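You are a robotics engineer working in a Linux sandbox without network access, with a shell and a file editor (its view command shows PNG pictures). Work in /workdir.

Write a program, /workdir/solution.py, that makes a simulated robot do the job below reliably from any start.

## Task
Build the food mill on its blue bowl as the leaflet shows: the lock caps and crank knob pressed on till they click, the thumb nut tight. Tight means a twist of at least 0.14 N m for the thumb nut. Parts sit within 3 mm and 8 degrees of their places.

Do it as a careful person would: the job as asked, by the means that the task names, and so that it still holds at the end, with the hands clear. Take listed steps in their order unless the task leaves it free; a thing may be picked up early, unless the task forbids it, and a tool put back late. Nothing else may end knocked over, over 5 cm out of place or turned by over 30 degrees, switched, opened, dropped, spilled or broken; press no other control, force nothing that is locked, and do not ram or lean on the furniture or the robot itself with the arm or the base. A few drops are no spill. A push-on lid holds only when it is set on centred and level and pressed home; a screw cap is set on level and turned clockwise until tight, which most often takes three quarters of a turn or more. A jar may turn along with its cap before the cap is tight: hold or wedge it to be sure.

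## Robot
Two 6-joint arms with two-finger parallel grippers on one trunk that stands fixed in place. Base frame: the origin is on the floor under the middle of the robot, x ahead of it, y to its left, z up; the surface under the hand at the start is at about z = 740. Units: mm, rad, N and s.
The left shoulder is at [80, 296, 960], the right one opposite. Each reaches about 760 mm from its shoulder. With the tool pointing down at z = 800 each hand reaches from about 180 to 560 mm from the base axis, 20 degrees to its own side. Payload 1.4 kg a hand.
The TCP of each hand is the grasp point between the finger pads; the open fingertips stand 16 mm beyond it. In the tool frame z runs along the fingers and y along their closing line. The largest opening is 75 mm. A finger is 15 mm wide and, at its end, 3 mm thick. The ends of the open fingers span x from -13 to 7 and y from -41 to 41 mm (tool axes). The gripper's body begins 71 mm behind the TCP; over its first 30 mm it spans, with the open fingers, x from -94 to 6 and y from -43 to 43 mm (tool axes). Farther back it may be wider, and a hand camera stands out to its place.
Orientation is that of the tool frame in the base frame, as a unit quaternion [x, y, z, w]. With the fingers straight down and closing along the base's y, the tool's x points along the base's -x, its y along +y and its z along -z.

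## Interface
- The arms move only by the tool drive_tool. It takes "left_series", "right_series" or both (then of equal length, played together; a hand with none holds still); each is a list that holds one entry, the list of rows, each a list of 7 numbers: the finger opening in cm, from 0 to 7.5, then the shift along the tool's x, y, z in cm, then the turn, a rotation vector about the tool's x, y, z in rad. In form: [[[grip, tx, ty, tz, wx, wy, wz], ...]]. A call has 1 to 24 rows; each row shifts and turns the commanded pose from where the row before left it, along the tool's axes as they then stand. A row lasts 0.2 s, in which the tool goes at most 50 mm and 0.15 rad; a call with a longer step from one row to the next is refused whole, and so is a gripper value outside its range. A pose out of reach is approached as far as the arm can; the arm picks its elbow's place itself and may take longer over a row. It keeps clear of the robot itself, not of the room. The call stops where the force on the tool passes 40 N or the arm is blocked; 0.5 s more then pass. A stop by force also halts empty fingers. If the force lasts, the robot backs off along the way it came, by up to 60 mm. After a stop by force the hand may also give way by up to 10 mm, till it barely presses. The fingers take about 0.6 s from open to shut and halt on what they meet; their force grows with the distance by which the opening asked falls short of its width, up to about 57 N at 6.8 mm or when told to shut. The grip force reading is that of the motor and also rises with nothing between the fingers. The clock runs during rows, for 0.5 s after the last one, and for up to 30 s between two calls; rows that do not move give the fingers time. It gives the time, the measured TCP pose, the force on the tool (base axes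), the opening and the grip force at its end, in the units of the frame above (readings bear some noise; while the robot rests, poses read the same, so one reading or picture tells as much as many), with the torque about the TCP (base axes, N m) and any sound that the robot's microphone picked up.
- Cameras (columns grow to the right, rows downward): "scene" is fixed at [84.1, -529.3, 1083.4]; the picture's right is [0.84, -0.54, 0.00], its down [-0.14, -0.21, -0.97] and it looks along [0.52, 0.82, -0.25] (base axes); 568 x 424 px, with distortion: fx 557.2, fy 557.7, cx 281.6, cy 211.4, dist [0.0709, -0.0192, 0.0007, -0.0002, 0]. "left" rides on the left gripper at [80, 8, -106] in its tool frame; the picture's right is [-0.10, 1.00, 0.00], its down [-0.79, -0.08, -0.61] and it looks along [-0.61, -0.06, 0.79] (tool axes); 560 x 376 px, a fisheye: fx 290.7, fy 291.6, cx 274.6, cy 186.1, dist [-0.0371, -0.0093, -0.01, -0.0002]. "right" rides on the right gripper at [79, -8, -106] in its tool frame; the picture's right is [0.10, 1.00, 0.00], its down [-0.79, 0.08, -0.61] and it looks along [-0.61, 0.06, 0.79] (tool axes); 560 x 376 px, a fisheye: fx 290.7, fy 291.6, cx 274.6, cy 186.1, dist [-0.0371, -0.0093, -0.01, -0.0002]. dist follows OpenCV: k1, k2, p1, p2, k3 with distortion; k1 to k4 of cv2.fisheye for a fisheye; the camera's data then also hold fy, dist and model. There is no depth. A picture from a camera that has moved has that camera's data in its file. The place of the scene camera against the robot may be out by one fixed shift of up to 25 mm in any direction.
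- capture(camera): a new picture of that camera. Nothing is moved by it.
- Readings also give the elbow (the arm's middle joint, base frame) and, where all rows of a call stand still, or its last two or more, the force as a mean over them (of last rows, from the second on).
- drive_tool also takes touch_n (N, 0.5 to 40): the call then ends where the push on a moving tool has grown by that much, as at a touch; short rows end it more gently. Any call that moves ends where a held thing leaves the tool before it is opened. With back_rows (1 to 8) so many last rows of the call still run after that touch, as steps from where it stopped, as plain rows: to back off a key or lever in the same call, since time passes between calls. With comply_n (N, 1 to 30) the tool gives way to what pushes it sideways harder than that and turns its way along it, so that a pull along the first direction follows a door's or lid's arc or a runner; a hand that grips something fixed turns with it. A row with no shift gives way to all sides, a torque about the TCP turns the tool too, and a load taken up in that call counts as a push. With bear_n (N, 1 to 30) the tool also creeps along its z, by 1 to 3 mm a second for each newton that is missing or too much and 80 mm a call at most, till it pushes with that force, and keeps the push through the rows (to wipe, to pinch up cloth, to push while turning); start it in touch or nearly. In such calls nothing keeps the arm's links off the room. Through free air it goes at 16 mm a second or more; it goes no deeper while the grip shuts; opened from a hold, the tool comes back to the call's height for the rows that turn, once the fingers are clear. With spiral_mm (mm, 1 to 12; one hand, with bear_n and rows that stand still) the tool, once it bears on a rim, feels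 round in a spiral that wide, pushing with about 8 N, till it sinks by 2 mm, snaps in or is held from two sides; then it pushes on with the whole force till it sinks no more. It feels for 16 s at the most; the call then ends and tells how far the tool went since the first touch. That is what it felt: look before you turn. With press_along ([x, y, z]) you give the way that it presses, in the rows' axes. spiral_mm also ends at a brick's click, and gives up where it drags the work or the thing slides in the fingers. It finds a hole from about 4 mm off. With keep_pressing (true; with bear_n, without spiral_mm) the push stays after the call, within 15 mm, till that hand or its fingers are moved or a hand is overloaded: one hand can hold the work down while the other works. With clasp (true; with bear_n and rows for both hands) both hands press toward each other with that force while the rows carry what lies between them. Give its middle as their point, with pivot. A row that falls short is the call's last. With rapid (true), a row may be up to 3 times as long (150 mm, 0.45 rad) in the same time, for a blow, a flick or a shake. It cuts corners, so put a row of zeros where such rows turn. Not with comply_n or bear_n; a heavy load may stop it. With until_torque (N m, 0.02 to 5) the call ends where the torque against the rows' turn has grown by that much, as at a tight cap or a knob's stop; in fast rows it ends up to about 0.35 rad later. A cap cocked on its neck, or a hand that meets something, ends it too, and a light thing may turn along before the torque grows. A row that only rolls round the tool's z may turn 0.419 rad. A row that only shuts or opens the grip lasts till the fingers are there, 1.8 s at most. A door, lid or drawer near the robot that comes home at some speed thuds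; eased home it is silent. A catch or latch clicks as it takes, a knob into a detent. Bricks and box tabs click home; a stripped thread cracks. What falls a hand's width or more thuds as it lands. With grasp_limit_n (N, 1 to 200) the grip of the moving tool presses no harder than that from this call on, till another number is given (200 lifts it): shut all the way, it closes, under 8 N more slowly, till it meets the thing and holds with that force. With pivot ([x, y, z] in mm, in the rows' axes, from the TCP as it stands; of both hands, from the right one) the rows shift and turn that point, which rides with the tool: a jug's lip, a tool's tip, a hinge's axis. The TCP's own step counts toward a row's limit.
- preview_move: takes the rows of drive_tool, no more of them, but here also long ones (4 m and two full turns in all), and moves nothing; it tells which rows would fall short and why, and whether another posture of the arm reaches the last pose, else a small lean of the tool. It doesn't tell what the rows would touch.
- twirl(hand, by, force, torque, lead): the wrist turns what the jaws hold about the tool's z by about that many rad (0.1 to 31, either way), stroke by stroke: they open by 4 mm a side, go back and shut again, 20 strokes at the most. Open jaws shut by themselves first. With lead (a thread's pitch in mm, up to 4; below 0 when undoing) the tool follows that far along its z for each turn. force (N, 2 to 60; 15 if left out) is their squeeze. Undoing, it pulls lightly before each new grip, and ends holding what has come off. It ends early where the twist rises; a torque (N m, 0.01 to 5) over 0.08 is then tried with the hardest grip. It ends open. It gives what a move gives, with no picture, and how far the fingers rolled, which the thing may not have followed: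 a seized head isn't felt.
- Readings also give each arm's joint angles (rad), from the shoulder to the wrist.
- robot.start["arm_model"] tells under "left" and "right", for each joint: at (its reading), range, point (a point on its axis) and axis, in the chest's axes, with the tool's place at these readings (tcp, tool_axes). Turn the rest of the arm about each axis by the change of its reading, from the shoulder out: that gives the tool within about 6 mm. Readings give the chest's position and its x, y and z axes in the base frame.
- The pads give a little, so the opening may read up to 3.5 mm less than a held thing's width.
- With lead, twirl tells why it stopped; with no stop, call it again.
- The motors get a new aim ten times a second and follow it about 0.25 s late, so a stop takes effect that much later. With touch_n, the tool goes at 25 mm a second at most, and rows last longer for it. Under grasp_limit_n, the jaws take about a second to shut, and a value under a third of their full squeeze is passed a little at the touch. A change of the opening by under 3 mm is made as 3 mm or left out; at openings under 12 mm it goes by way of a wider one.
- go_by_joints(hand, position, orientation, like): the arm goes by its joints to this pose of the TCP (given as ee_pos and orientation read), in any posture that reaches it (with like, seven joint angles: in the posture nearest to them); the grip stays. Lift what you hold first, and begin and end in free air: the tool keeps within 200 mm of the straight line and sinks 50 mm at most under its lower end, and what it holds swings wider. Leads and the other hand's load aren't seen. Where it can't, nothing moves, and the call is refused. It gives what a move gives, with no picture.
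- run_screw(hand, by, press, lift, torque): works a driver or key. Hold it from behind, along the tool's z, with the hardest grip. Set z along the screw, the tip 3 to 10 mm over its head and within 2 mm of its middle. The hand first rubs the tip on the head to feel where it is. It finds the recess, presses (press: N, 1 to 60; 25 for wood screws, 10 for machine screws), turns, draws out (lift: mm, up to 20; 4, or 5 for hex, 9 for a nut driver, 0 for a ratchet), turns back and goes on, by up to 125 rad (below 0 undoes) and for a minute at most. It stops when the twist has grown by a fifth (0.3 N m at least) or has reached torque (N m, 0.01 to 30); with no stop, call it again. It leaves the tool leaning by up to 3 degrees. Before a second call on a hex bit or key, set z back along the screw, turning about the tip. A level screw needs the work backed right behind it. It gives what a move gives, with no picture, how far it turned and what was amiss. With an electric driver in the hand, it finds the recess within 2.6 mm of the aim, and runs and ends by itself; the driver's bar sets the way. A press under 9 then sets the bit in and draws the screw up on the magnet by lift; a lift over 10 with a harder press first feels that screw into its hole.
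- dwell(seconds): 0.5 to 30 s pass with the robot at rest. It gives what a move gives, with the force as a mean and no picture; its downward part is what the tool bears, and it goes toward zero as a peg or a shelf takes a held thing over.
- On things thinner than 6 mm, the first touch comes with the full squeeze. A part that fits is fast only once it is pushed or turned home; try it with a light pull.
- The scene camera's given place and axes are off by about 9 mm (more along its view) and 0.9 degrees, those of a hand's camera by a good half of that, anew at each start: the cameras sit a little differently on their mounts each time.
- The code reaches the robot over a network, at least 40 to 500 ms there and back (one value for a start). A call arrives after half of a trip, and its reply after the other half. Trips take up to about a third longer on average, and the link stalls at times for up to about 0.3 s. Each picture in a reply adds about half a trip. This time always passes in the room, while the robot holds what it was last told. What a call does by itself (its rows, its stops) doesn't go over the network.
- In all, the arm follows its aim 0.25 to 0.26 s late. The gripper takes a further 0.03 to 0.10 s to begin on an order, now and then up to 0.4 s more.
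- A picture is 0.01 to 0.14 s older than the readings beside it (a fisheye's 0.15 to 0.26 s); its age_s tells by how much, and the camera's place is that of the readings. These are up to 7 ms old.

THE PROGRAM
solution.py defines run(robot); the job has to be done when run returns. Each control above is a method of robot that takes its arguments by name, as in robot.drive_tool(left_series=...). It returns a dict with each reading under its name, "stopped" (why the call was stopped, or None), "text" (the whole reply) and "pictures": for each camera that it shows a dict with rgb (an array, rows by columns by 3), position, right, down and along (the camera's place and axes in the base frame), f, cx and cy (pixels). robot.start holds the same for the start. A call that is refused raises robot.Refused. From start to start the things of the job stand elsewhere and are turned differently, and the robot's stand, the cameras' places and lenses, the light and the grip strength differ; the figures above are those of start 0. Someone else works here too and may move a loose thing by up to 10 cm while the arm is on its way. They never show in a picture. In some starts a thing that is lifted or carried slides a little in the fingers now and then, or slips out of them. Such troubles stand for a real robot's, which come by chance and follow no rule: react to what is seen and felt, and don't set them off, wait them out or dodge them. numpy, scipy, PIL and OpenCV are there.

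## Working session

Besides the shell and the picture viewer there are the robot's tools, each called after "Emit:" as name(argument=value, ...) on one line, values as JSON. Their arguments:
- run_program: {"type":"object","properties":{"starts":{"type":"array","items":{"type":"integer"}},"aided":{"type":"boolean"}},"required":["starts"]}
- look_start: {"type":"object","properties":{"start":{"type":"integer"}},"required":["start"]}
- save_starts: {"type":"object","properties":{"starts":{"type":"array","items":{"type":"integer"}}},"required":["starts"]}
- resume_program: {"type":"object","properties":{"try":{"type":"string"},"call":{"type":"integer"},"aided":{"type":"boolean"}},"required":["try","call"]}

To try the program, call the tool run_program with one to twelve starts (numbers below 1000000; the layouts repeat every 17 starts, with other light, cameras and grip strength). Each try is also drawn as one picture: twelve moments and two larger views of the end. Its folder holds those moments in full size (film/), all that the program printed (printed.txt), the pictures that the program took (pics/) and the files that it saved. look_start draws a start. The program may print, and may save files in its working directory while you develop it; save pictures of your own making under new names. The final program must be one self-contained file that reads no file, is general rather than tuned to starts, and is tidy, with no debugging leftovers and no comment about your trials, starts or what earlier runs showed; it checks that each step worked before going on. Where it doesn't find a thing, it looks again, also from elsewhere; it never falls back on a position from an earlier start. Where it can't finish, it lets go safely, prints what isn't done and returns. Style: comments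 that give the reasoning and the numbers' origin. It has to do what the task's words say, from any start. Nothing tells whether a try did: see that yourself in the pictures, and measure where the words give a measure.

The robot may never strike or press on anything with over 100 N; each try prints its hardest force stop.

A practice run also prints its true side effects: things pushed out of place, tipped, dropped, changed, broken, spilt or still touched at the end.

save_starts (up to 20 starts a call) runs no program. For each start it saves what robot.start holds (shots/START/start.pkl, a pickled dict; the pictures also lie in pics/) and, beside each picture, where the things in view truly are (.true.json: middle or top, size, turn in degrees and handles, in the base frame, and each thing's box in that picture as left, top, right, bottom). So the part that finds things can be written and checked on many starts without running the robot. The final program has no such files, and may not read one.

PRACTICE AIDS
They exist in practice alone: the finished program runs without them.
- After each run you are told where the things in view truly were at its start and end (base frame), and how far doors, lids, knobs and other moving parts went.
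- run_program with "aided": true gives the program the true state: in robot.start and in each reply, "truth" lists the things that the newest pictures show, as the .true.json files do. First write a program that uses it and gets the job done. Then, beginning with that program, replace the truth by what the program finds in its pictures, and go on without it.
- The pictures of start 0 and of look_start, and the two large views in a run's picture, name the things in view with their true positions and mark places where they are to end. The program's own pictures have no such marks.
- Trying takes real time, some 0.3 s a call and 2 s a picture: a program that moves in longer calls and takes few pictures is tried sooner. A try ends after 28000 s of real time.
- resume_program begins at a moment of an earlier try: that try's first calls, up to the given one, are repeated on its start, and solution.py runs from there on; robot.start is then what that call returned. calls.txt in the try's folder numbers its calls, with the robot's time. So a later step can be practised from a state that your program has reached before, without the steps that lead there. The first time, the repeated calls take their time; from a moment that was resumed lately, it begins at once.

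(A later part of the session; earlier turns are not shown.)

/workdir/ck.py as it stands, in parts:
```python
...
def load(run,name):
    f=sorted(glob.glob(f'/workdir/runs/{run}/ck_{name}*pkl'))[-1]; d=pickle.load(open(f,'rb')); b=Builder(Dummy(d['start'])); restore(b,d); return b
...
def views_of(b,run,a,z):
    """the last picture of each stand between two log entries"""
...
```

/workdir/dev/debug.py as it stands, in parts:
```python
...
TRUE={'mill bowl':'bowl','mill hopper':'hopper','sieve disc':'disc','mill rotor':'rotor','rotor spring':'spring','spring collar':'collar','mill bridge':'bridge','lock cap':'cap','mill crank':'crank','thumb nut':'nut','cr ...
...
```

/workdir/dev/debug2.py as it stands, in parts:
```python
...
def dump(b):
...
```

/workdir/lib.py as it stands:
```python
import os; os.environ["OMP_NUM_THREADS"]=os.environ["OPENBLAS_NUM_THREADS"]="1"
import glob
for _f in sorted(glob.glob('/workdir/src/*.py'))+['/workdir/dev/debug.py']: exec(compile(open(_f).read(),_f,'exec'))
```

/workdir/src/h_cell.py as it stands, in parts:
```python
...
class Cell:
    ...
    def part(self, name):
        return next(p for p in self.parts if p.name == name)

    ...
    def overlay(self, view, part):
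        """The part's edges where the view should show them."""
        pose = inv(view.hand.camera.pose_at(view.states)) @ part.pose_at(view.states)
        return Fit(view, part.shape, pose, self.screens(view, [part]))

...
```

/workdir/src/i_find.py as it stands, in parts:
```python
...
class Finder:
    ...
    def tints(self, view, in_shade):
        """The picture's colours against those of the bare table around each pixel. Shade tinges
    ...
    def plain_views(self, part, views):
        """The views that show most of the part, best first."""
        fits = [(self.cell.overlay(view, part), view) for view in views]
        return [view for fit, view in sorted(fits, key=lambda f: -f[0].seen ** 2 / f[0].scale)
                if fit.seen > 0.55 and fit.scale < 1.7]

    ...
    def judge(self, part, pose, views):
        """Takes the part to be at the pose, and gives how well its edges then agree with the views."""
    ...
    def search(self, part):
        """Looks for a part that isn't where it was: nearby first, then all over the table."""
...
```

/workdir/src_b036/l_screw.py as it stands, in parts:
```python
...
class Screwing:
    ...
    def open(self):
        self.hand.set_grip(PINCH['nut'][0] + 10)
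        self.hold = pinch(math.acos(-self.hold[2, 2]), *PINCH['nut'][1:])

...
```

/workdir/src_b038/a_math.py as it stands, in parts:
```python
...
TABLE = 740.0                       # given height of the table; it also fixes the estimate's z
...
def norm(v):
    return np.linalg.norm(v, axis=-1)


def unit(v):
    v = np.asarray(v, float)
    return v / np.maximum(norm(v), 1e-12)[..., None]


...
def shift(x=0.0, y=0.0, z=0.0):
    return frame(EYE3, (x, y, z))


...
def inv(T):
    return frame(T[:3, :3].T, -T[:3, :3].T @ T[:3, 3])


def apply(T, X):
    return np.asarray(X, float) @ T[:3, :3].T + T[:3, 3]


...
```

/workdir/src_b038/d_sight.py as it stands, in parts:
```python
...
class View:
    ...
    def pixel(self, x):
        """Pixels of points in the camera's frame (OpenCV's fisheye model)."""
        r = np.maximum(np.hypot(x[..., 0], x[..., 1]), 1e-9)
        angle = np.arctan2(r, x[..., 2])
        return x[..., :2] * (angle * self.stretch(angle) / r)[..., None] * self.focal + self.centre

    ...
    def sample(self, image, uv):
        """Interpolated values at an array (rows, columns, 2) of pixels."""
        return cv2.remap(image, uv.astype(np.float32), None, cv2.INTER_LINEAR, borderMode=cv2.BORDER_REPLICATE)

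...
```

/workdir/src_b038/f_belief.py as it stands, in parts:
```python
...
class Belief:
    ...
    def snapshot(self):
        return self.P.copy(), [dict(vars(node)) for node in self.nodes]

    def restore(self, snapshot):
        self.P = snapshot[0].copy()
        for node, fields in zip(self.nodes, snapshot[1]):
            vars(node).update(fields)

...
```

```bash
cd /workdir; ls; wc -l src/*; cat src/i_find.py
```

```text
ba.pkl
bak
cases.pkl
ck.py
col.pkl
crop.py
dev
dumpfits.py
e1.py
e2.py
e3.py
e4.py
e5.py
ed.py
elb.pkl
fing.pkl
fric.pkl
lag.py
lg.py
lib.py
m1.txt
m2.txt
mk.sh
mock.py
mock2.py
ov.py
pics
rows.pkl
rp.py
runs
s0.txt
s1.txt
shapefit.py
shots
show.sh
solution.py
src
src_b036
src_b037
src_b038
start0
t1.py
t10.py
t11.py
t12.py
t13.py
t14.py
t15.py
t16.py
t17.py
t18.py
t19.py
t2.py
t20.py
t21.py
t22.py
t23.py
t24.py
t25.py
t26.py
t27.py
t28.py
t29.py
t3.py
t30.py
t31.py
t32.py
t33.py
t34.py
t35.py
t36.py
t37.py
t38.py
t39.py
t4.py
t40.py
t41.py
t42.py
t43.py
t44.py
t45.py
t46.py
t47.py
t48.py
t49.py
t5.py
t50.py
t51.py
t52.py
t53.py
t54.py
t55.py
t56.py
t57.py
t58.py
t59.py
t6.py
t60.py
t61.py
t62.py
t63.py
t64.py
t65.py
t66.py
t67.py
t68.py
t69.py
t7.py
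t70.py
t71.py
t72.py
t73.py
t74.py
t75.py
t76.py
t77.py
t78.py
t79.py
t8.py
t80.py
t81.py
t82.py
t83.py
t84.py
t9.py
tab.py
tr.py
v
   131 src/a_math.py
   172 src/b_solids.py
   151 src/c_parts.py
   188 src/d_sight.py
   101 src/e_kin.py
   209 src/f_belief.py
   198 src/g_hand.py
   272 src/h_cell.py
   397 src/i_find.py
   370 src/j_carry.py
   342 src/k_build.py
   152 src/l_screw.py
  2683 total
# ----------------------------------------------------------------------------------------------
# Finding things. Colour, mapped onto the table, suggests where a part may be; its edges decide.
# ----------------------------------------------------------------------------------------------

# Each part's colour against the table's, so that neither light nor camera matters: bounds on the
# logarithms of brightness, of red over green, and of yellow over blue.
GREY = ((-0.8, 2), (-0.2, 0.02), (-0.35, -0.055))
GOLD = ((-1.5, 2), (-0.05, 0.34), (0.3, 1.5))
ANY = (-9, 9)
TINTS = {'bowl': (ANY, (-0.8, -0.2), (-1.2, -0.35)), 'bridge': (ANY, (0.42, 1.4), (0, 0.8)),
         'hopper': GREY, 'disc': GREY, 'crank': GREY, 'rotor': GREY, 'nut': GOLD, 'collar': GOLD,
         'knob': ((-2, -0.15), (0.07, 0.38), (0.04, 0.4)), 'cap': ((-3, -0.8), (-0.3, 0.08), (-0.35, 0.1)),
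         'spring': ((-1.3, -0.25), (-0.3, 0.04), (-0.35, -0.035)),
         'table': ((-0.65, 0.4), (-0.055, 0.055), (-0.06, 0.1)), 'shade': ((-3, -0.15), ANY, ANY)}
SOFTNESS = np.array([0.06, 0.012, 0.015], np.float32)
TWINS = ('cap', 'spring')           # nearly the same in outline
# The wall's place isn't known at first, so the overview keeps the left arm inside its shoulder.
OVERVIEW = [(340, 280), (560, 280), (560, 110), (340, 110), (340, -170), (580, -150), (560, 30), (340, 30)]
MAP_STEP = 2.5
MAP_X, MAP_Y = np.arange(190, 800, MAP_STEP), np.arange(-380, 640, MAP_STEP)


def map_points(z, every=1):
    x, y = np.meshgrid(MAP_X[::every], MAP_Y[::every], indexing='ij')
    return np.stack([x, y, np.full(x.shape, TABLE + z)], -1).astype(np.float32)


def draw(mask, shape, to_pixels):
    for solid in shape.solids:
        cv2.fillConvexPoly(mask, cv2.convexHull(np.round(to_pixels(solid.hull_points())).astype(np.int32)), 1)
    return mask


def grown(mask, by):
    return cv2.dilate(mask, cv2.getStructuringElement(cv2.MORPH_ELLIPSE, (2 * by + 1, 2 * by + 1)))


def tint_of(light):
    red, green, blue = np.moveaxis(np.log(light + 0.003) / 2, -1, 0)
    return np.stack([(red + green + blue) / 3, red - green, (red + green) / 2 - blue], -1)


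def likeness_to(names, tints):
    """How well each pixel has one of the named colours, from 0 to 1."""
    bounds = [np.array(TINTS[name], np.float32).T for name in names.split()]
    within = np.max([(np.minimum(tints - low, high - tints) / SOFTNESS).min(2) for low, high in bounds], 0)
    return 0.5 + 0.5 * np.tanh(within / 2)


def surely_there(part, fit):
    """Whether a close look confirms a part. Moved along its length, the bridge would still fit by
    its long sides; the disc's holes and the spring's coils blur their edges."""
    least = {'bridge': 0.75, 'disc': 0.5, 'spring': 0.5}.get(part.name, 0.6)
    return fit.good and (part.parent is not None or fit.match > least)


def open_turns(name, rest):
    """The turns, in degrees, between which the footprint's colour can't decide."""
    if slanted(rest) and name in ('nut', 'collar', 'cap', 'spring'):
        return range(0, 360 if name == 'nut' else 180, 30)
    return (0, 180) if name == 'crank' else (0,)


class Clutter:
    """Whatever else stands on the table, as a grid of distances."""

    def __init__(self, occupied, step):
        self.step, self.gaps = step, ndimage.distance_transform_edt(~occupied) * step - step / 2
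        self.corner = np.array([MAP_X[0], MAP_Y[0], TABLE + step / 2])
        self.middle, self.radius = self.corner, FREE

    def clearance(self, X, enough):
        return min(enough, ndimage.map_coordinates(self.gaps, ((X - self.corner) / self.step).T, order=1, cval=enough).min())


class Finder:
    def __init__(self, cell):
        self.cell, self.belief = cell, cell.belief
        self.table_tints = {}

    # ---- maps of the table

    def open_pixels(self, view):
        """1 where a pixel shows neither a gripper nor a part that is accounted for."""
        mask = np.zeros(view.rgb.shape[:2], np.uint8)
        for shape, pose in self.cell.screens(view):
            if apply(pose, shape.points)[:, 2].min() > 0:
                draw(mask, shape, lambda X: view.pixel(apply(pose, X)))
        return 1 - grown(mask, 4).astype(np.float32)

    def maps(self, views, names, grids, in_shade=False):
        """For each grid of points: how much they look like each of the names, as a mean over the
        views in which near ones count more; and how well the points were seen (0 to 1)."""
        totals = [0] * len(grids)
        for view in views:
            tints = self.tints(view, in_shade)
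            layers = np.dstack([likeness_to(name, tints) for name in names] + [np.ones_like(tints[..., 0])])
            layers *= self.open_pixels(view)[..., None]
            for i, X in enumerate(grids):
                x = apply(inv(view.hand.camera.pose_at(view.states)), X)
                uv = view.pixel(x)
                totals[i] += view.sample(layers, uv) * (view.inside(uv) * np.minimum(300 / norm(x), 1) ** 4)[..., None]
        return [(t[..., :-1] / np.maximum(t[..., -1:], 1e-6), np.minimum(t[..., -1] / 0.15, 1)) for t in totals]

    def table_tint(self, views):
        """The usual colour in a stretch that is table wherever the robot stands."""
        X = map_points(0, 4)
        X = X[(np.abs(X[..., 0] - 480) < 140) & (np.abs(X[..., 1] - 100) < 280)]
        samples = []
        for view in views:
            uv = view.pixel(apply(inv(view.hand.camera.pose_at(view.states)), X))
            u, v = uv[view.inside(uv)].astype(int).T
            samples.append(tint_of(view.light[v, u])[self.open_pixels(view)[v, u] > 0])
        return np.median(np.vstack(samples), 0)

    def tints(self, view, in_shade):
        """The picture's colours against those of the bare table around each pixel. Shade tinges
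        the table so that a grey part may pass for it; 'in_shade' goes by what prevails there."""
        if in_shade not in view.tints:
            tints, usual = tint_of(view.light) - self.table_tints[view.hand], 0
            if in_shade:
                scale = np.array([50, 300, 300])
                usual = (cv2.medianBlur(np.clip(128 + tints * scale, 0, 255).astype(np.uint8), 51) - 128.0) / scale
                usual *= usual[..., :1] < -0.2
            bare = self.open_pixels(view) * np.exp(-0.5 * (((tints - usual) / (0.7, 0.03, 0.035)) ** 2).sum(2))
            layers = np.dstack([tints * bare[..., None], bare]).astype(np.float32)
            local = cv2.GaussianBlur(layers, (0, 0), 14) + 0.03 * layers.mean((0, 1)) + (0, 0, 0, 1e-6)
            view.tints[in_shade] = (tints - local[..., :3] / local[..., 3:]).astype(np.float32)
        return view.tints[in_shade]

    def measure_table(self, views):
        """Finds the table's near edge, where its colour ends, and its left edge: a dark gap
        right in front of the wall."""
        (likeness, seen), = self.maps(views, ('table', 'shade'), [map_points(0)])
        middle = np.abs(MAP_Y - 100) < 200
        bare = (likeness[..., 0] * seen)[:, middle].sum(1) / (seen[:, middle].sum(1) + 1)
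        self.cell.front = MAP_X[(bare < 0.5) & (MAP_X < 400)].max(initial=MAP_X[0]) + MAP_STEP
        rows = (MAP_X > self.cell.front + 10) & (MAP_X < 620)
        shade = (likeness[..., 1] * seen)[rows].sum(0) / (seen[rows].sum(0) + 10)
        line = np.convolve(shade, [1 / 4] * 4 + [-1 / 4] * 4, 'same') * (MAP_Y > NEAREST_WALL) * (MAP_Y < 625)
        if line.max() > 0.25:
            self.cell.wall = MAP_Y[line.argmax()]

    def map_clutter(self, views):
        """Marks as taken the space that no view sees through to the table, up to 60 mm high."""
        grids = [map_points(z, 2) for z in np.arange(2.5, 60, 5)]
        maps = self.maps(views, ['table'], grids)
        taken = np.stack([(likeness[..., 0] < 0.12) & (seen > 0.9) for likeness, seen in maps], -1)
        taken = np.logical_and.accumulate(taken, -1) & self.cell.on_table(grids[0], 10)[..., None]
        taken = ndimage.binary_opening(taken, np.ones((3, 3, 1)))
        for part in self.cell.parts:
            if part.known:      # its shadow is no obstacle
                taken[norm(grids[0] - part.middle * (1, 1, 0) - TABLE * UP) < min(part.shape.spread + 14, 75)] = False
        self.cell.clutter = [(Clutter(np.pad(taken, ((0, 0), (0, 0), (0, 6))), 2 * MAP_STEP), np.eye(4))]

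    # ---- parts

    def suggestions(self, name, rest, views, around, reach, in_shade):
        """Poses at which the part's footprint has its colour, with bare table around it."""
        shape = SHAPES[name]
        points = apply(rest, shape.points)
        widest = points[norm(points[:, :2]) > 0.9 * norm(points[:, :2]).max(), 2].max()
        X = map_points(widest)
        # Where its top glints, a cap has the spring's colour.
        tint = 'cap spring' if name in TWINS and not slanted(rest) else name
        (likeness, seen), = self.maps(views, (tint, 'table'), [X], in_shade)
        layers = np.dstack([likeness * seen[..., None], seen]).astype(np.float32)
        half = int(norm(points[:, :2]).max() / MAP_STEP) + 6
        oblong = slanted(rest) or name in ('bridge', 'crank')
        yaws = np.arange(0, math.pi, min(20 * DEG, 8 / shape.radius)) if oblong else [0.0]
        scores, ranks = [], []
        for yaw in yaws:
            T = frame(rot_z(yaw)) @ rest
            inside = draw(np.zeros((2 * half + 1,) * 2, np.uint8), shape, lambda P: apply(T, P)[:, 1::-1] / MAP_STEP + half)
            ring = grown(inside, 5) - grown(inside, 2)
            a, b = (cv2.filter2D(layers, -1, (k / k.sum()).astype(np.float32)) for k in (inside, ring))
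            scores.append(a[..., 0] / np.maximum(a[..., 2], 0.6) * (b[..., 1] + 0.05) / (b[..., 2] + 0.1))
            # The edge of something larger, such as the leaflet, has the colour around it too.
            ranks.append(scores[-1] * (scores[-1] > 0.2) * (1 - b[..., 0] / (b[..., 2] + 0.1)) ** 2)
        rank = np.max(ranks, 0) * (norm(X[..., :2] - around) < reach) * self.cell.on_table(X, -8)
        found, least = [], max(0.08, 0.4 * rank.max())
        while len(found) < 5 and rank.max() > least:
            i = np.unravel_index(rank.argmax(), rank.shape)
            k = np.argmax([r[i] for r in ranks])
            found.append((scores[k][i], frame(rot_z(yaws[k]), (*X[i][:2], TABLE)) @ rest))
            rank[norm(X - X[i]) < shape.spread + 12] = 0
        return found

    def lay(self, part, pose, mm, degrees):
        """Takes the part to rest on the table about there."""
        self.belief.put(part, None, pose, np.full(6, 1e-3))
        self.belief.loosen(part, spreads((mm, mm, 0.15), (0.1, 0.1, degrees)), shift(*apply(pose, part.shape.middle)))

    def plain_views(self, part, views):
        """The views that show most of the part, best first."""
        fits = [(self.cell.overlay(view, part), view) for view in views]
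        return [view for fit, view in sorted(fits, key=lambda f: -f[0].seen ** 2 / f[0].scale)
                if fit.seen > 0.55 and fit.scale < 1.7]

    def likely_turns(self, part, views, period, step):
        """The turns about its z with which the part's edges lie best on the views', best first."""
        turns = np.arange(0, period, step)
        scores = np.zeros(len(turns))
        for view in views:
            pose, screens = self.belief.between(view.hand.camera, part, view.states)[0], self.cell.screens(view, [part])
            for i, turn in enumerate(turns):
                fit = Fit(view, part.shape, pose @ frame(rot_z(turn)), screens)
                if len(fit.X) > 10:
                    uv, normals, _ = fit.project()
                    scores[i] += view.edge_score(uv, normals)
        peaks = np.flatnonzero((scores >= np.roll(scores, 1)) & (scores >= np.roll(scores, -1)))
        return turns[peaks[np.argsort(-scores[peaks])]]

    def find_turn(self, part, views, along, period=2 * math.pi):
        """Finds how far a part has turned about the mill's axis, together with 'along'; gives
        whether the views show that. A turn that hides much of it would fit by its middle alone."""
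        before, best = self.belief.snapshot(), (0.62, None)
        plain = 0.4 if part.name == 'bridge' or any(p.parent is part for p in self.cell.parts) else 0.7
        for turn in self.likely_turns(part, views, period, 4 * DEG)[:5]:
            self.belief.spin(along, wrap(turn, period))
            self.belief.loosen(along, spreads(0, (0, 0, 8)))
            fits = [self.cell.measure(view, [part])[part] for view in views]
            matches = [fit.match for fit in fits if fit.seen > plain]
            if matches and np.mean(matches) > best[0]:
                best = np.mean(matches), self.belief.snapshot()
            self.belief.restore(before)
        self.belief.restore(best[1] or before)
        return best[1] is not None

    def judge(self, part, pose, views):
        """Takes the part to be at the pose, and gives how well its edges then agree with the views."""
        before = self.belief.snapshot()
        self.lay(part, pose, 3 + 0.06 * part.shape.radius, 8)
        views = self.plain_views(part, views)[:3]
        if part.name in ('hopper', 'rotor') and views:
            # Their colour shows only the middle; the ears and blades then tell the turn.
            for view in views:
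                self.cell.measure(view, [part])
            pose = part.pose @ frame(rot_z(self.likely_turns(part, views, math.pi, 6 * DEG)[0]))
            self.belief.restore(before)
            self.lay(part, pose, 3, 8)
        matches = [self.cell.measure(view, [part])[part].match for view in views]
        if part.name in TWINS and not slanted(pose) and self.is_its_twin(part, views):
            return 0.0
        return (sum(matches) + 0.25) / (len(matches) + 0.5)

    def is_its_twin(self, part, views):
        """Goes by the brightness of the side: a cap's is under -1.3, the spring's over -1.1."""
        sides = []
        for view in views:
            T = self.belief.between(view.hand.camera, part, view.states)[0]
            eye = inv(T)[:3, 3]
            if abs(unit(eye)[2]) < 0.93:
                bearings = math.atan2(eye[1], eye[0]) + np.linspace(-0.9, 0.9, 7)
                X = np.array([[(7.6 * math.cos(a), 7.6 * math.sin(a), z) for a in bearings] for z in range(4, 13)])
                sides.append(np.median(view.sample(self.tints(view, False), view.pixel(apply(T, X)))[..., 0]))
        return bool(sides) and (np.median(sides) < -1.2) != (part.name == 'cap')

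    def guesses(self, part, views, around, reach, anyhow, in_shade):
        """Poses that the colours suggest for the part, resting as usual or anyhow, with their scores."""
        return [(colour, turning(apply(pose, part.shape.middle), turn * DEG) @ pose)
                for rest in rests(part.name)[:None if anyhow else 1]
                for colour, pose in self.suggestions(part.name, rest, views, around, reach, in_shade)
                for turn in open_turns(part.name, rest)]

    def choose(self, part, views, guesses, least_match, least_sum):
        """Takes the guess that is best by its score and its edges together; gives whether one would do."""
        before, best = self.belief.snapshot(), (least_sum, None)
        for score, pose in guesses:
            match = self.judge(part, pose, views)
            if match > least_match and match + score > best[0]:
                best = match + score, self.belief.snapshot()
            self.belief.restore(before)
        self.belief.restore(best[1] or before)
        return part.known

    def find(self, part, views, around=(0, 0), reach=FREE, anyhow=False, shades=(False, True)):
        """Looks for the part in the views; gives whether it was found. Edges and colour must agree."""
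        part.known = False
        return any(self.choose(part, views, self.guesses(part, views, around, reach, anyhow, in_shade), 0.66, 1.0)
                   for in_shade in shades)

    def find_all(self, views):
        """Looks for each missing part, the plainest first: they calibrate the views for the rest."""
        for shades in ((False,), (False, True)):
            for name in ('bowl', 'bridge', 'disc', 'hopper', 'rotor', 'nut', 'collar', 'knob', 'crank', 'cap', 'spring'):
                if name == 'hopper':
                    self.measure_table(views)
                for part in self.cell.parts:
                    if part.name == name and not part.known:
                        self.find(part, views, shades=shades)

    # ---- going to look

    def sweep(self, points, distance=310):
        """Pictures of the table about the points, each taken by the nearer arm."""
        cell, views = self.cell, []
        for x, y in points:
            hand = cell.hand_for((x, y), 70)
            try:
                # Two openings in turn show where the camera sits on the gripper.
                cell.go_see(hand, np.array([x, y, TABLE]), distance, (10 if x > 450 else -5) * DEG,
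                            grip=40 if hand.grip > 60 else 75)
            except Setback:
                continue
            views.append(hand.photograph())
            cell.measure_fingers(views[-1])
        return views

    def outskirts(self):
        y = max(self.cell.wall - 100, 300)
        return [(350, y), (500, y), (640, 330), (660, 100), (680, -120), (420, -260)]

    def survey(self):
        """Finds the table's edges, the parts, and what else stands about."""
        views = self.sweep(OVERVIEW)
        for hand in self.cell.hands:
            self.table_tints[hand] = self.table_tint([view for view in views if view.hand is hand])
        self.find_all(views)
        for points in (self.outskirts()[:2], self.outskirts()[2:]):
            if not all(part.known for part in self.cell.parts):
                views += self.sweep(points)
                self.find_all(views)
        self.cell.calibrate(views)
        self.map_clutter(views)
        # Nothing is carried about while a part may stand unseen in the way.
        for part in self.cell.parts:
            if not part.known:
                self.search(part)

    def inspect(self, part, views):
        """Adds close pictures from two sides to the views; they tell how a small part rests. The
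        gripper's shadow spoils the colours there, so the edges alone decide."""
        hand, point, first = self.cell.hand_for(part.middle), part.middle, part.pose
        for aside in (35, -35):
            self.cell.go_see(hand, point, 190, 12 * DEG, aside * DEG)
            views.append(self.cell.look(hand))
        part.known = False
        poses = [first] + [pose for _, pose in self.guesses(part, views[-2:], point[:2], 30, True, True)]
        if part.name not in ('bridge', 'crank'):
            poses += [turning(point, turn * DEG) @ shift(*point[:2], TABLE) @ rest
                      for rest in rests(part.name) for turn in open_turns(part.name, rest)]
        return self.choose(part, views[-2:], [(0, pose) for pose in poses], 0.58, 0)

    def search(self, part):
        """Looks for a part that isn't where it was: nearby first, then all over the table."""
        x, y = part.middle[:2]
        rounds = [([(x, y), (x + 60, y + 50), (x - 50, y - 50)], 270, 200)] * part.known
        views = []
        for points, distance, reach in rounds + [(OVERVIEW, 310, FREE), (self.outskirts(), 310, FREE)]:
            views += self.sweep(points, distance)
            if views and self.find(part, views, (x, y), reach, True) and (part.name not in RESTS or self.inspect(part, views)):
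                part.astray = False
                return
        raise Setback(f'the {part.name} is nowhere to be seen')

    def confirm(self, hand, part):
        """Looks at a loose part and its neighbours from close by; gives whether it is still there."""
        cell = self.cell
        cell.go_see(hand, part.middle, 230, 15 * DEG)
        near = [p for p in cell.parts if p.known and p.parent is None and p is not part and norm(p.middle - part.middle) < 170]
        self.belief.loosen(part, spreads((1.5, 1.5, 0), (0, 0, 2)), shift(*part.middle))
        view = cell.look(hand, sorted(near, key=lambda p: -p.shape.radius) + [part])
        for thing in near:
            fit = view.fits[thing]
            if fit.seen > 0.7 and fit.match < 0.35 and not any(p.parent is thing for p in cell.parts):
                before = self.belief.snapshot()
                if not self.find(thing, [view], thing.middle[:2], 130):
                    self.belief.restore(before)
        there = surely_there(part, view.fits[part])
        if there and part.name in ('hopper', 'rotor') and part.parent is None:
            self.find_turn(part, [view], part, math.pi)
        return there

    def orient(self, part):
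        """Tells which end of a cap or the knob has the bore: from the front it shows as a dark spot."""
        cell = self.cell
        nearer = cell.hand_for(part.middle)
        for hand, share in itertools.product((nearer, cell.other(nearer)), (0.7, 1.0, 0.4)):
            aside = wrap(math.atan2(part.pose[1, 2], part.pose[0, 2]) - hand.heading_to(part.middle), math.pi)
            cell.park(cell.other(hand))
            cell.go_see(hand, part.middle, 210, 25 * DEG, share * aside * slanted(part.pose))
            view = cell.look(hand, [part])
            T = view.fits[part].pose
            eye, height = inv(T)[:3, 3], part.shape.height
            end = height * (eye[2] > height / 2)
            if view.fits[part].good and view.fits[part].seen > 0.6 and abs(unit(eye - end * UP)[2]) > 0.42:
                core, face = (view.sample(view.light, view.pixel(apply(T, np.vstack(
                    [sample_circle(0, 0, end, r, 1)[0] for r in radii])))[None]).mean() for radii in ((1, 2.2), (6.3, 7.3)))
                # A bore gives up to 0.12 of the face's light, a closed end 0.35 or more.
                if (core < 0.2 * face) != (end == 0):
                    self.lay(part, part.pose @ frame(rot_x(math.pi), height * UP), 1.5, 3)
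                    cell.measure(view, [part])
                return
        raise Setback(f'the ends of the {part.name} can\'t be told apart')
```

```bash
cd /workdir; cat t82.py; echo ------; cat t83.py; echo ------; cat t80.py; echo -----; cat mk.sh; cat ed.py
```

```text
# cap or spring? features at the true places
from ck import *
import re
for run in sys.argv[1:]:
    try: b=load(run,'end' if run=='040_start70' else '1_')
    except Exception as e: print(run,'skip',repr(e)[:50]); continue
    F=b.finder; c=b.cell
    n=36 if run=='040_start70' else int(re.search(r'ck_1_(\d+)',glob.glob(f'runs/{run}/ck_1_*')[0])[1])
    try: V=views_of(b,run,0,n)
    except Exception as e: print(run,'skip',repr(e)[:50]); continue
    T={}
    for v in V:
        for t in v.truth or []:
            if TRUE.get(t['name']) in('cap','spring'): T[(t['name'],tuple(np.round(np.array(t['centre'])/20)))]=t
    trio=[p for p in c.parts if p.name in('cap','spring')]
    off=np.median([p.middle-min((t['centre'] for v in V for t in v.truth if TRUE.get(t['name'])==p.name),key=lambda x:norm(x-p.middle)) for p in c.parts if p.name in('nut','collar','knob') ],0)
    for p in trio: p.known=False
    before=b.belief.snapshot(); out=[]
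    for t in T.values():
        pose=shift(*(t['centre']+off)[:2],TABLE); f=[]
        for p in (c.part('spring'),c.part('cap')):
            b.belief.restore(before); f.append(F.judge(p,pose,V))
        W=[];S=[]
        for v in F.plain_views(p,V):
            fit=c.overlay(v,p); eye=inv(fit.pose)[:3,3]
            if abs(unit(eye)[2])>0.93: continue
            a=math.atan2(eye[1],eye[0])+np.linspace(-.9,.9,7)
            X=np.array([[(7.6*math.cos(x),7.6*math.sin(x),z) for x in a] for z in np.linspace(4,12,9)])
            s=v.sample(F.tints(v,False),v.pixel(apply(fit.pose,X)))
            W.append(np.median(s.reshape(-1,3),0)); S.append(s[...,0].std(0).mean())
        W=np.median(W,0) if W else np.zeros(3)
        out.append((TRUE[t['name']],f[0]-f[1],W[0],np.median(S) if S else 0,len(S)))
    out.sort(key=lambda o:o[0])
    print(run[1:3]+run[-2:],' | '.join('%s %+.2f %+.2f %.2f %d'%(o[0][0],*o[1:]) for o in out),flush=True)
------
exec(open('/workdir/t70.py').read().replace("elif not ts or min","elif p.name in('hopper','rotor') and abs(wrap(yaw_of(p.pose)/DEG-ts[0]['yaw'],180))>10: out.append('YAW '+p.name)\n        elif not ts or min"))
------
# inspect(), offline, on the close-ups of a drop experiment
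from ck import *
import re
for run in sys.argv[1:]:
    lines=open(f'runs/{run}/trace.txt').read().split('\n'); ck=None
    ix=lambda l:int(l[1:l.index(']')])
    for i,l in enumerate(lines):
        if 'CHECKPOINT drop' in l: ck=l.split()[2]
        if 'SEARCH' in l: a=ix(l)
        m=re.search(r'find True (\w+) est \[(.*?)\] y(\S+) t(\S+) z(\S+)',l)
        if not(m and ck): continue
        rest=[x for x in lines[i+1:i+7] if 'SURPRISE' not in x and 'tight' not in x]
        if not('look' in rest[0] and 'look' in rest[1] and 'find' in rest[2]): continue
        b=load(run,ck+'.'); p=b.cell.parts[int(ck[4:])]
        if p.name!=m[1]: continue
        V=views_of(b,run,a,ix(l)); C=views_of(b,run,ix(l),ix(rest[2])); t0=time.time()
        xy=np.array(m[2].split(),float)[:2]
        if not b.finder.find(p,V,xy,25,True): print(run,ix(l),p.name,'far miss'); continue
        far=tilt_of(p.pose)/DEG; it=iter(C)
        b.cell.hand_for=lambda *a:None; b.cell.go_see=lambda *a:None
        def look(h):
            v=next(it); b.cell.measure(v,[q for q in b.cell.parts if q.known and q.shape.radius>30 and norm(q.middle-v.hand.camera.pose_at(v.states)[:3,3])<400],.55,4.); return v
        b.cell.look=look; J=[]; j=b.finder.judge
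        b.finder.judge=lambda part,pose,views:(J.append((round(tilt_of(pose)/DEG),j(part,pose,views))),J[-1][1])[1]
        ok=b.finder.inspect(p,[])
        t=min([t for v in C+V for t in v.truth if TRUE.get(t['name'])==p.name],key=lambda t:norm(t['centre'][:2]-xy))
        good=ok and abs(wrap(tilt_of(p.pose)/DEG-t['tilt'],180))<8 and norm(p.middle-t['centre'])<10
        print('  ' if good else 'XX',run[-2:],ix(l),p.name,'far t%.0f'%far,ok,'t%.0f'%(tilt_of(p.pose)/DEG),'true',t['tilt'],'d %.0f'%norm(p.middle-t['centre']),{k:round(max(m for kk,m in J if kk==k),2) for k in {k for k,_ in J}},'%.0fs'%(time.time()-t0),flush=True)
-----
#!/bin/bash
# development build: library + debug helpers + an experiment
cat /workdir/src/*.py /workdir/dev/debug.py /workdir/dev/debug2.py /workdir/dev/$1.py > /workdir/solution.py && python -c "import ast;ast.parse(open('/workdir/solution.py').read())"
def sub(f,a,b,n=1):
    p='/workdir/'+(f if '/' in f else 'src/'+f); s=open(p).read(); assert s.count(a)==n,(f,a,s.count(a)); open(p,'w').write(s.replace(a,b))
def between(f,a,b,new):
    p='/workdir/'+(f if '/' in f else 'src/'+f); s=open(p).read(); assert s.count(a)==1,(f,a,s.count(a)); i=s.index(a); j=s.index(b,i+1) if b else len(s); open(p,'w').write(s[:i]+new+s[j:])
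```

```bash
cd /workdir; cat > t85.py <<'EOF'
# cap or spring? per-view side brightness, first 8 views only
from ck import *
import re,pickle
R=[]
for run in sys.argv[2:]:
    try: b=load(run,'end' if run=='040_start70' else '1_')
    except Exception as e: print(run,'skip',repr(e)[:50]); continue
    F=b.finder; c=b.cell
    n=36 if run=='040_start70' else int(re.search(r'ck_1_(\d+)',glob.glob(f'runs/{run}/ck_1_*')[0])[1])
    try: V=views_of(b,run,0,n)[:8]
    except Exception as e: print(run,'skip',repr(e)[:50]); continue
    T={}
    for v in V:
        for t in v.truth or []:
            if TRUE.get(t['name']) in('cap','spring'): T[(t['name'],tuple(np.round(np.array(t['centre'])/20)))]=t
    trio=[p for p in c.parts if p.name in('cap','spring')]
    off=np.median([p.middle-min((t['centre'] for v in V for t in v.truth if TRUE.get(t['name'])==p.name),key=lambda x:norm(x-p.middle)) for p in c.parts if p.name in('nut','collar','knob') ],0)
    for p in trio: p.known=False
    before=b.belief.snapshot()
    F.is_its_twin=lambda *a:False
    for t in T.values():
        pose=shift(*(t['centre']+off)[:2],TABLE)
        for p in (c.part('spring'),c.part('cap')):
            b.belief.restore(before); m=F.judge(p,pose,V); W=[]
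            for v in F.plain_views(p,V):
                fit=c.overlay(v,p); eye=inv(fit.pose)[:3,3]
                a=math.atan2(eye[1],eye[0])+np.linspace(-.9,.9,7)
                X=np.array([[(7.6*math.cos(x),7.6*math.sin(x),z) for x in a] for z in np.linspace(4,12,9)])
                s=v.sample(F.tints(v,False),v.pixel(apply(fit.pose,X)))
                W.append((abs(unit(eye)[2]),fit.scale,fit.match,float(np.median(s[...,0]))))
            R.append((run,TRUE[t['name']],p.name,m,W,t['centre']))
pickle.dump(R,open(sys.argv[1],'wb'))
EOF
L=($(ls runs | grep -E '^(028|036|037|040)_start')); echo ${#L[@]}
(timeout 550 python t85.py tw0.pkl ${L[@]:0:24} &  timeout 550 python t85.py tw1.pkl ${L[@]:24}; wait)
```

```text
48
```

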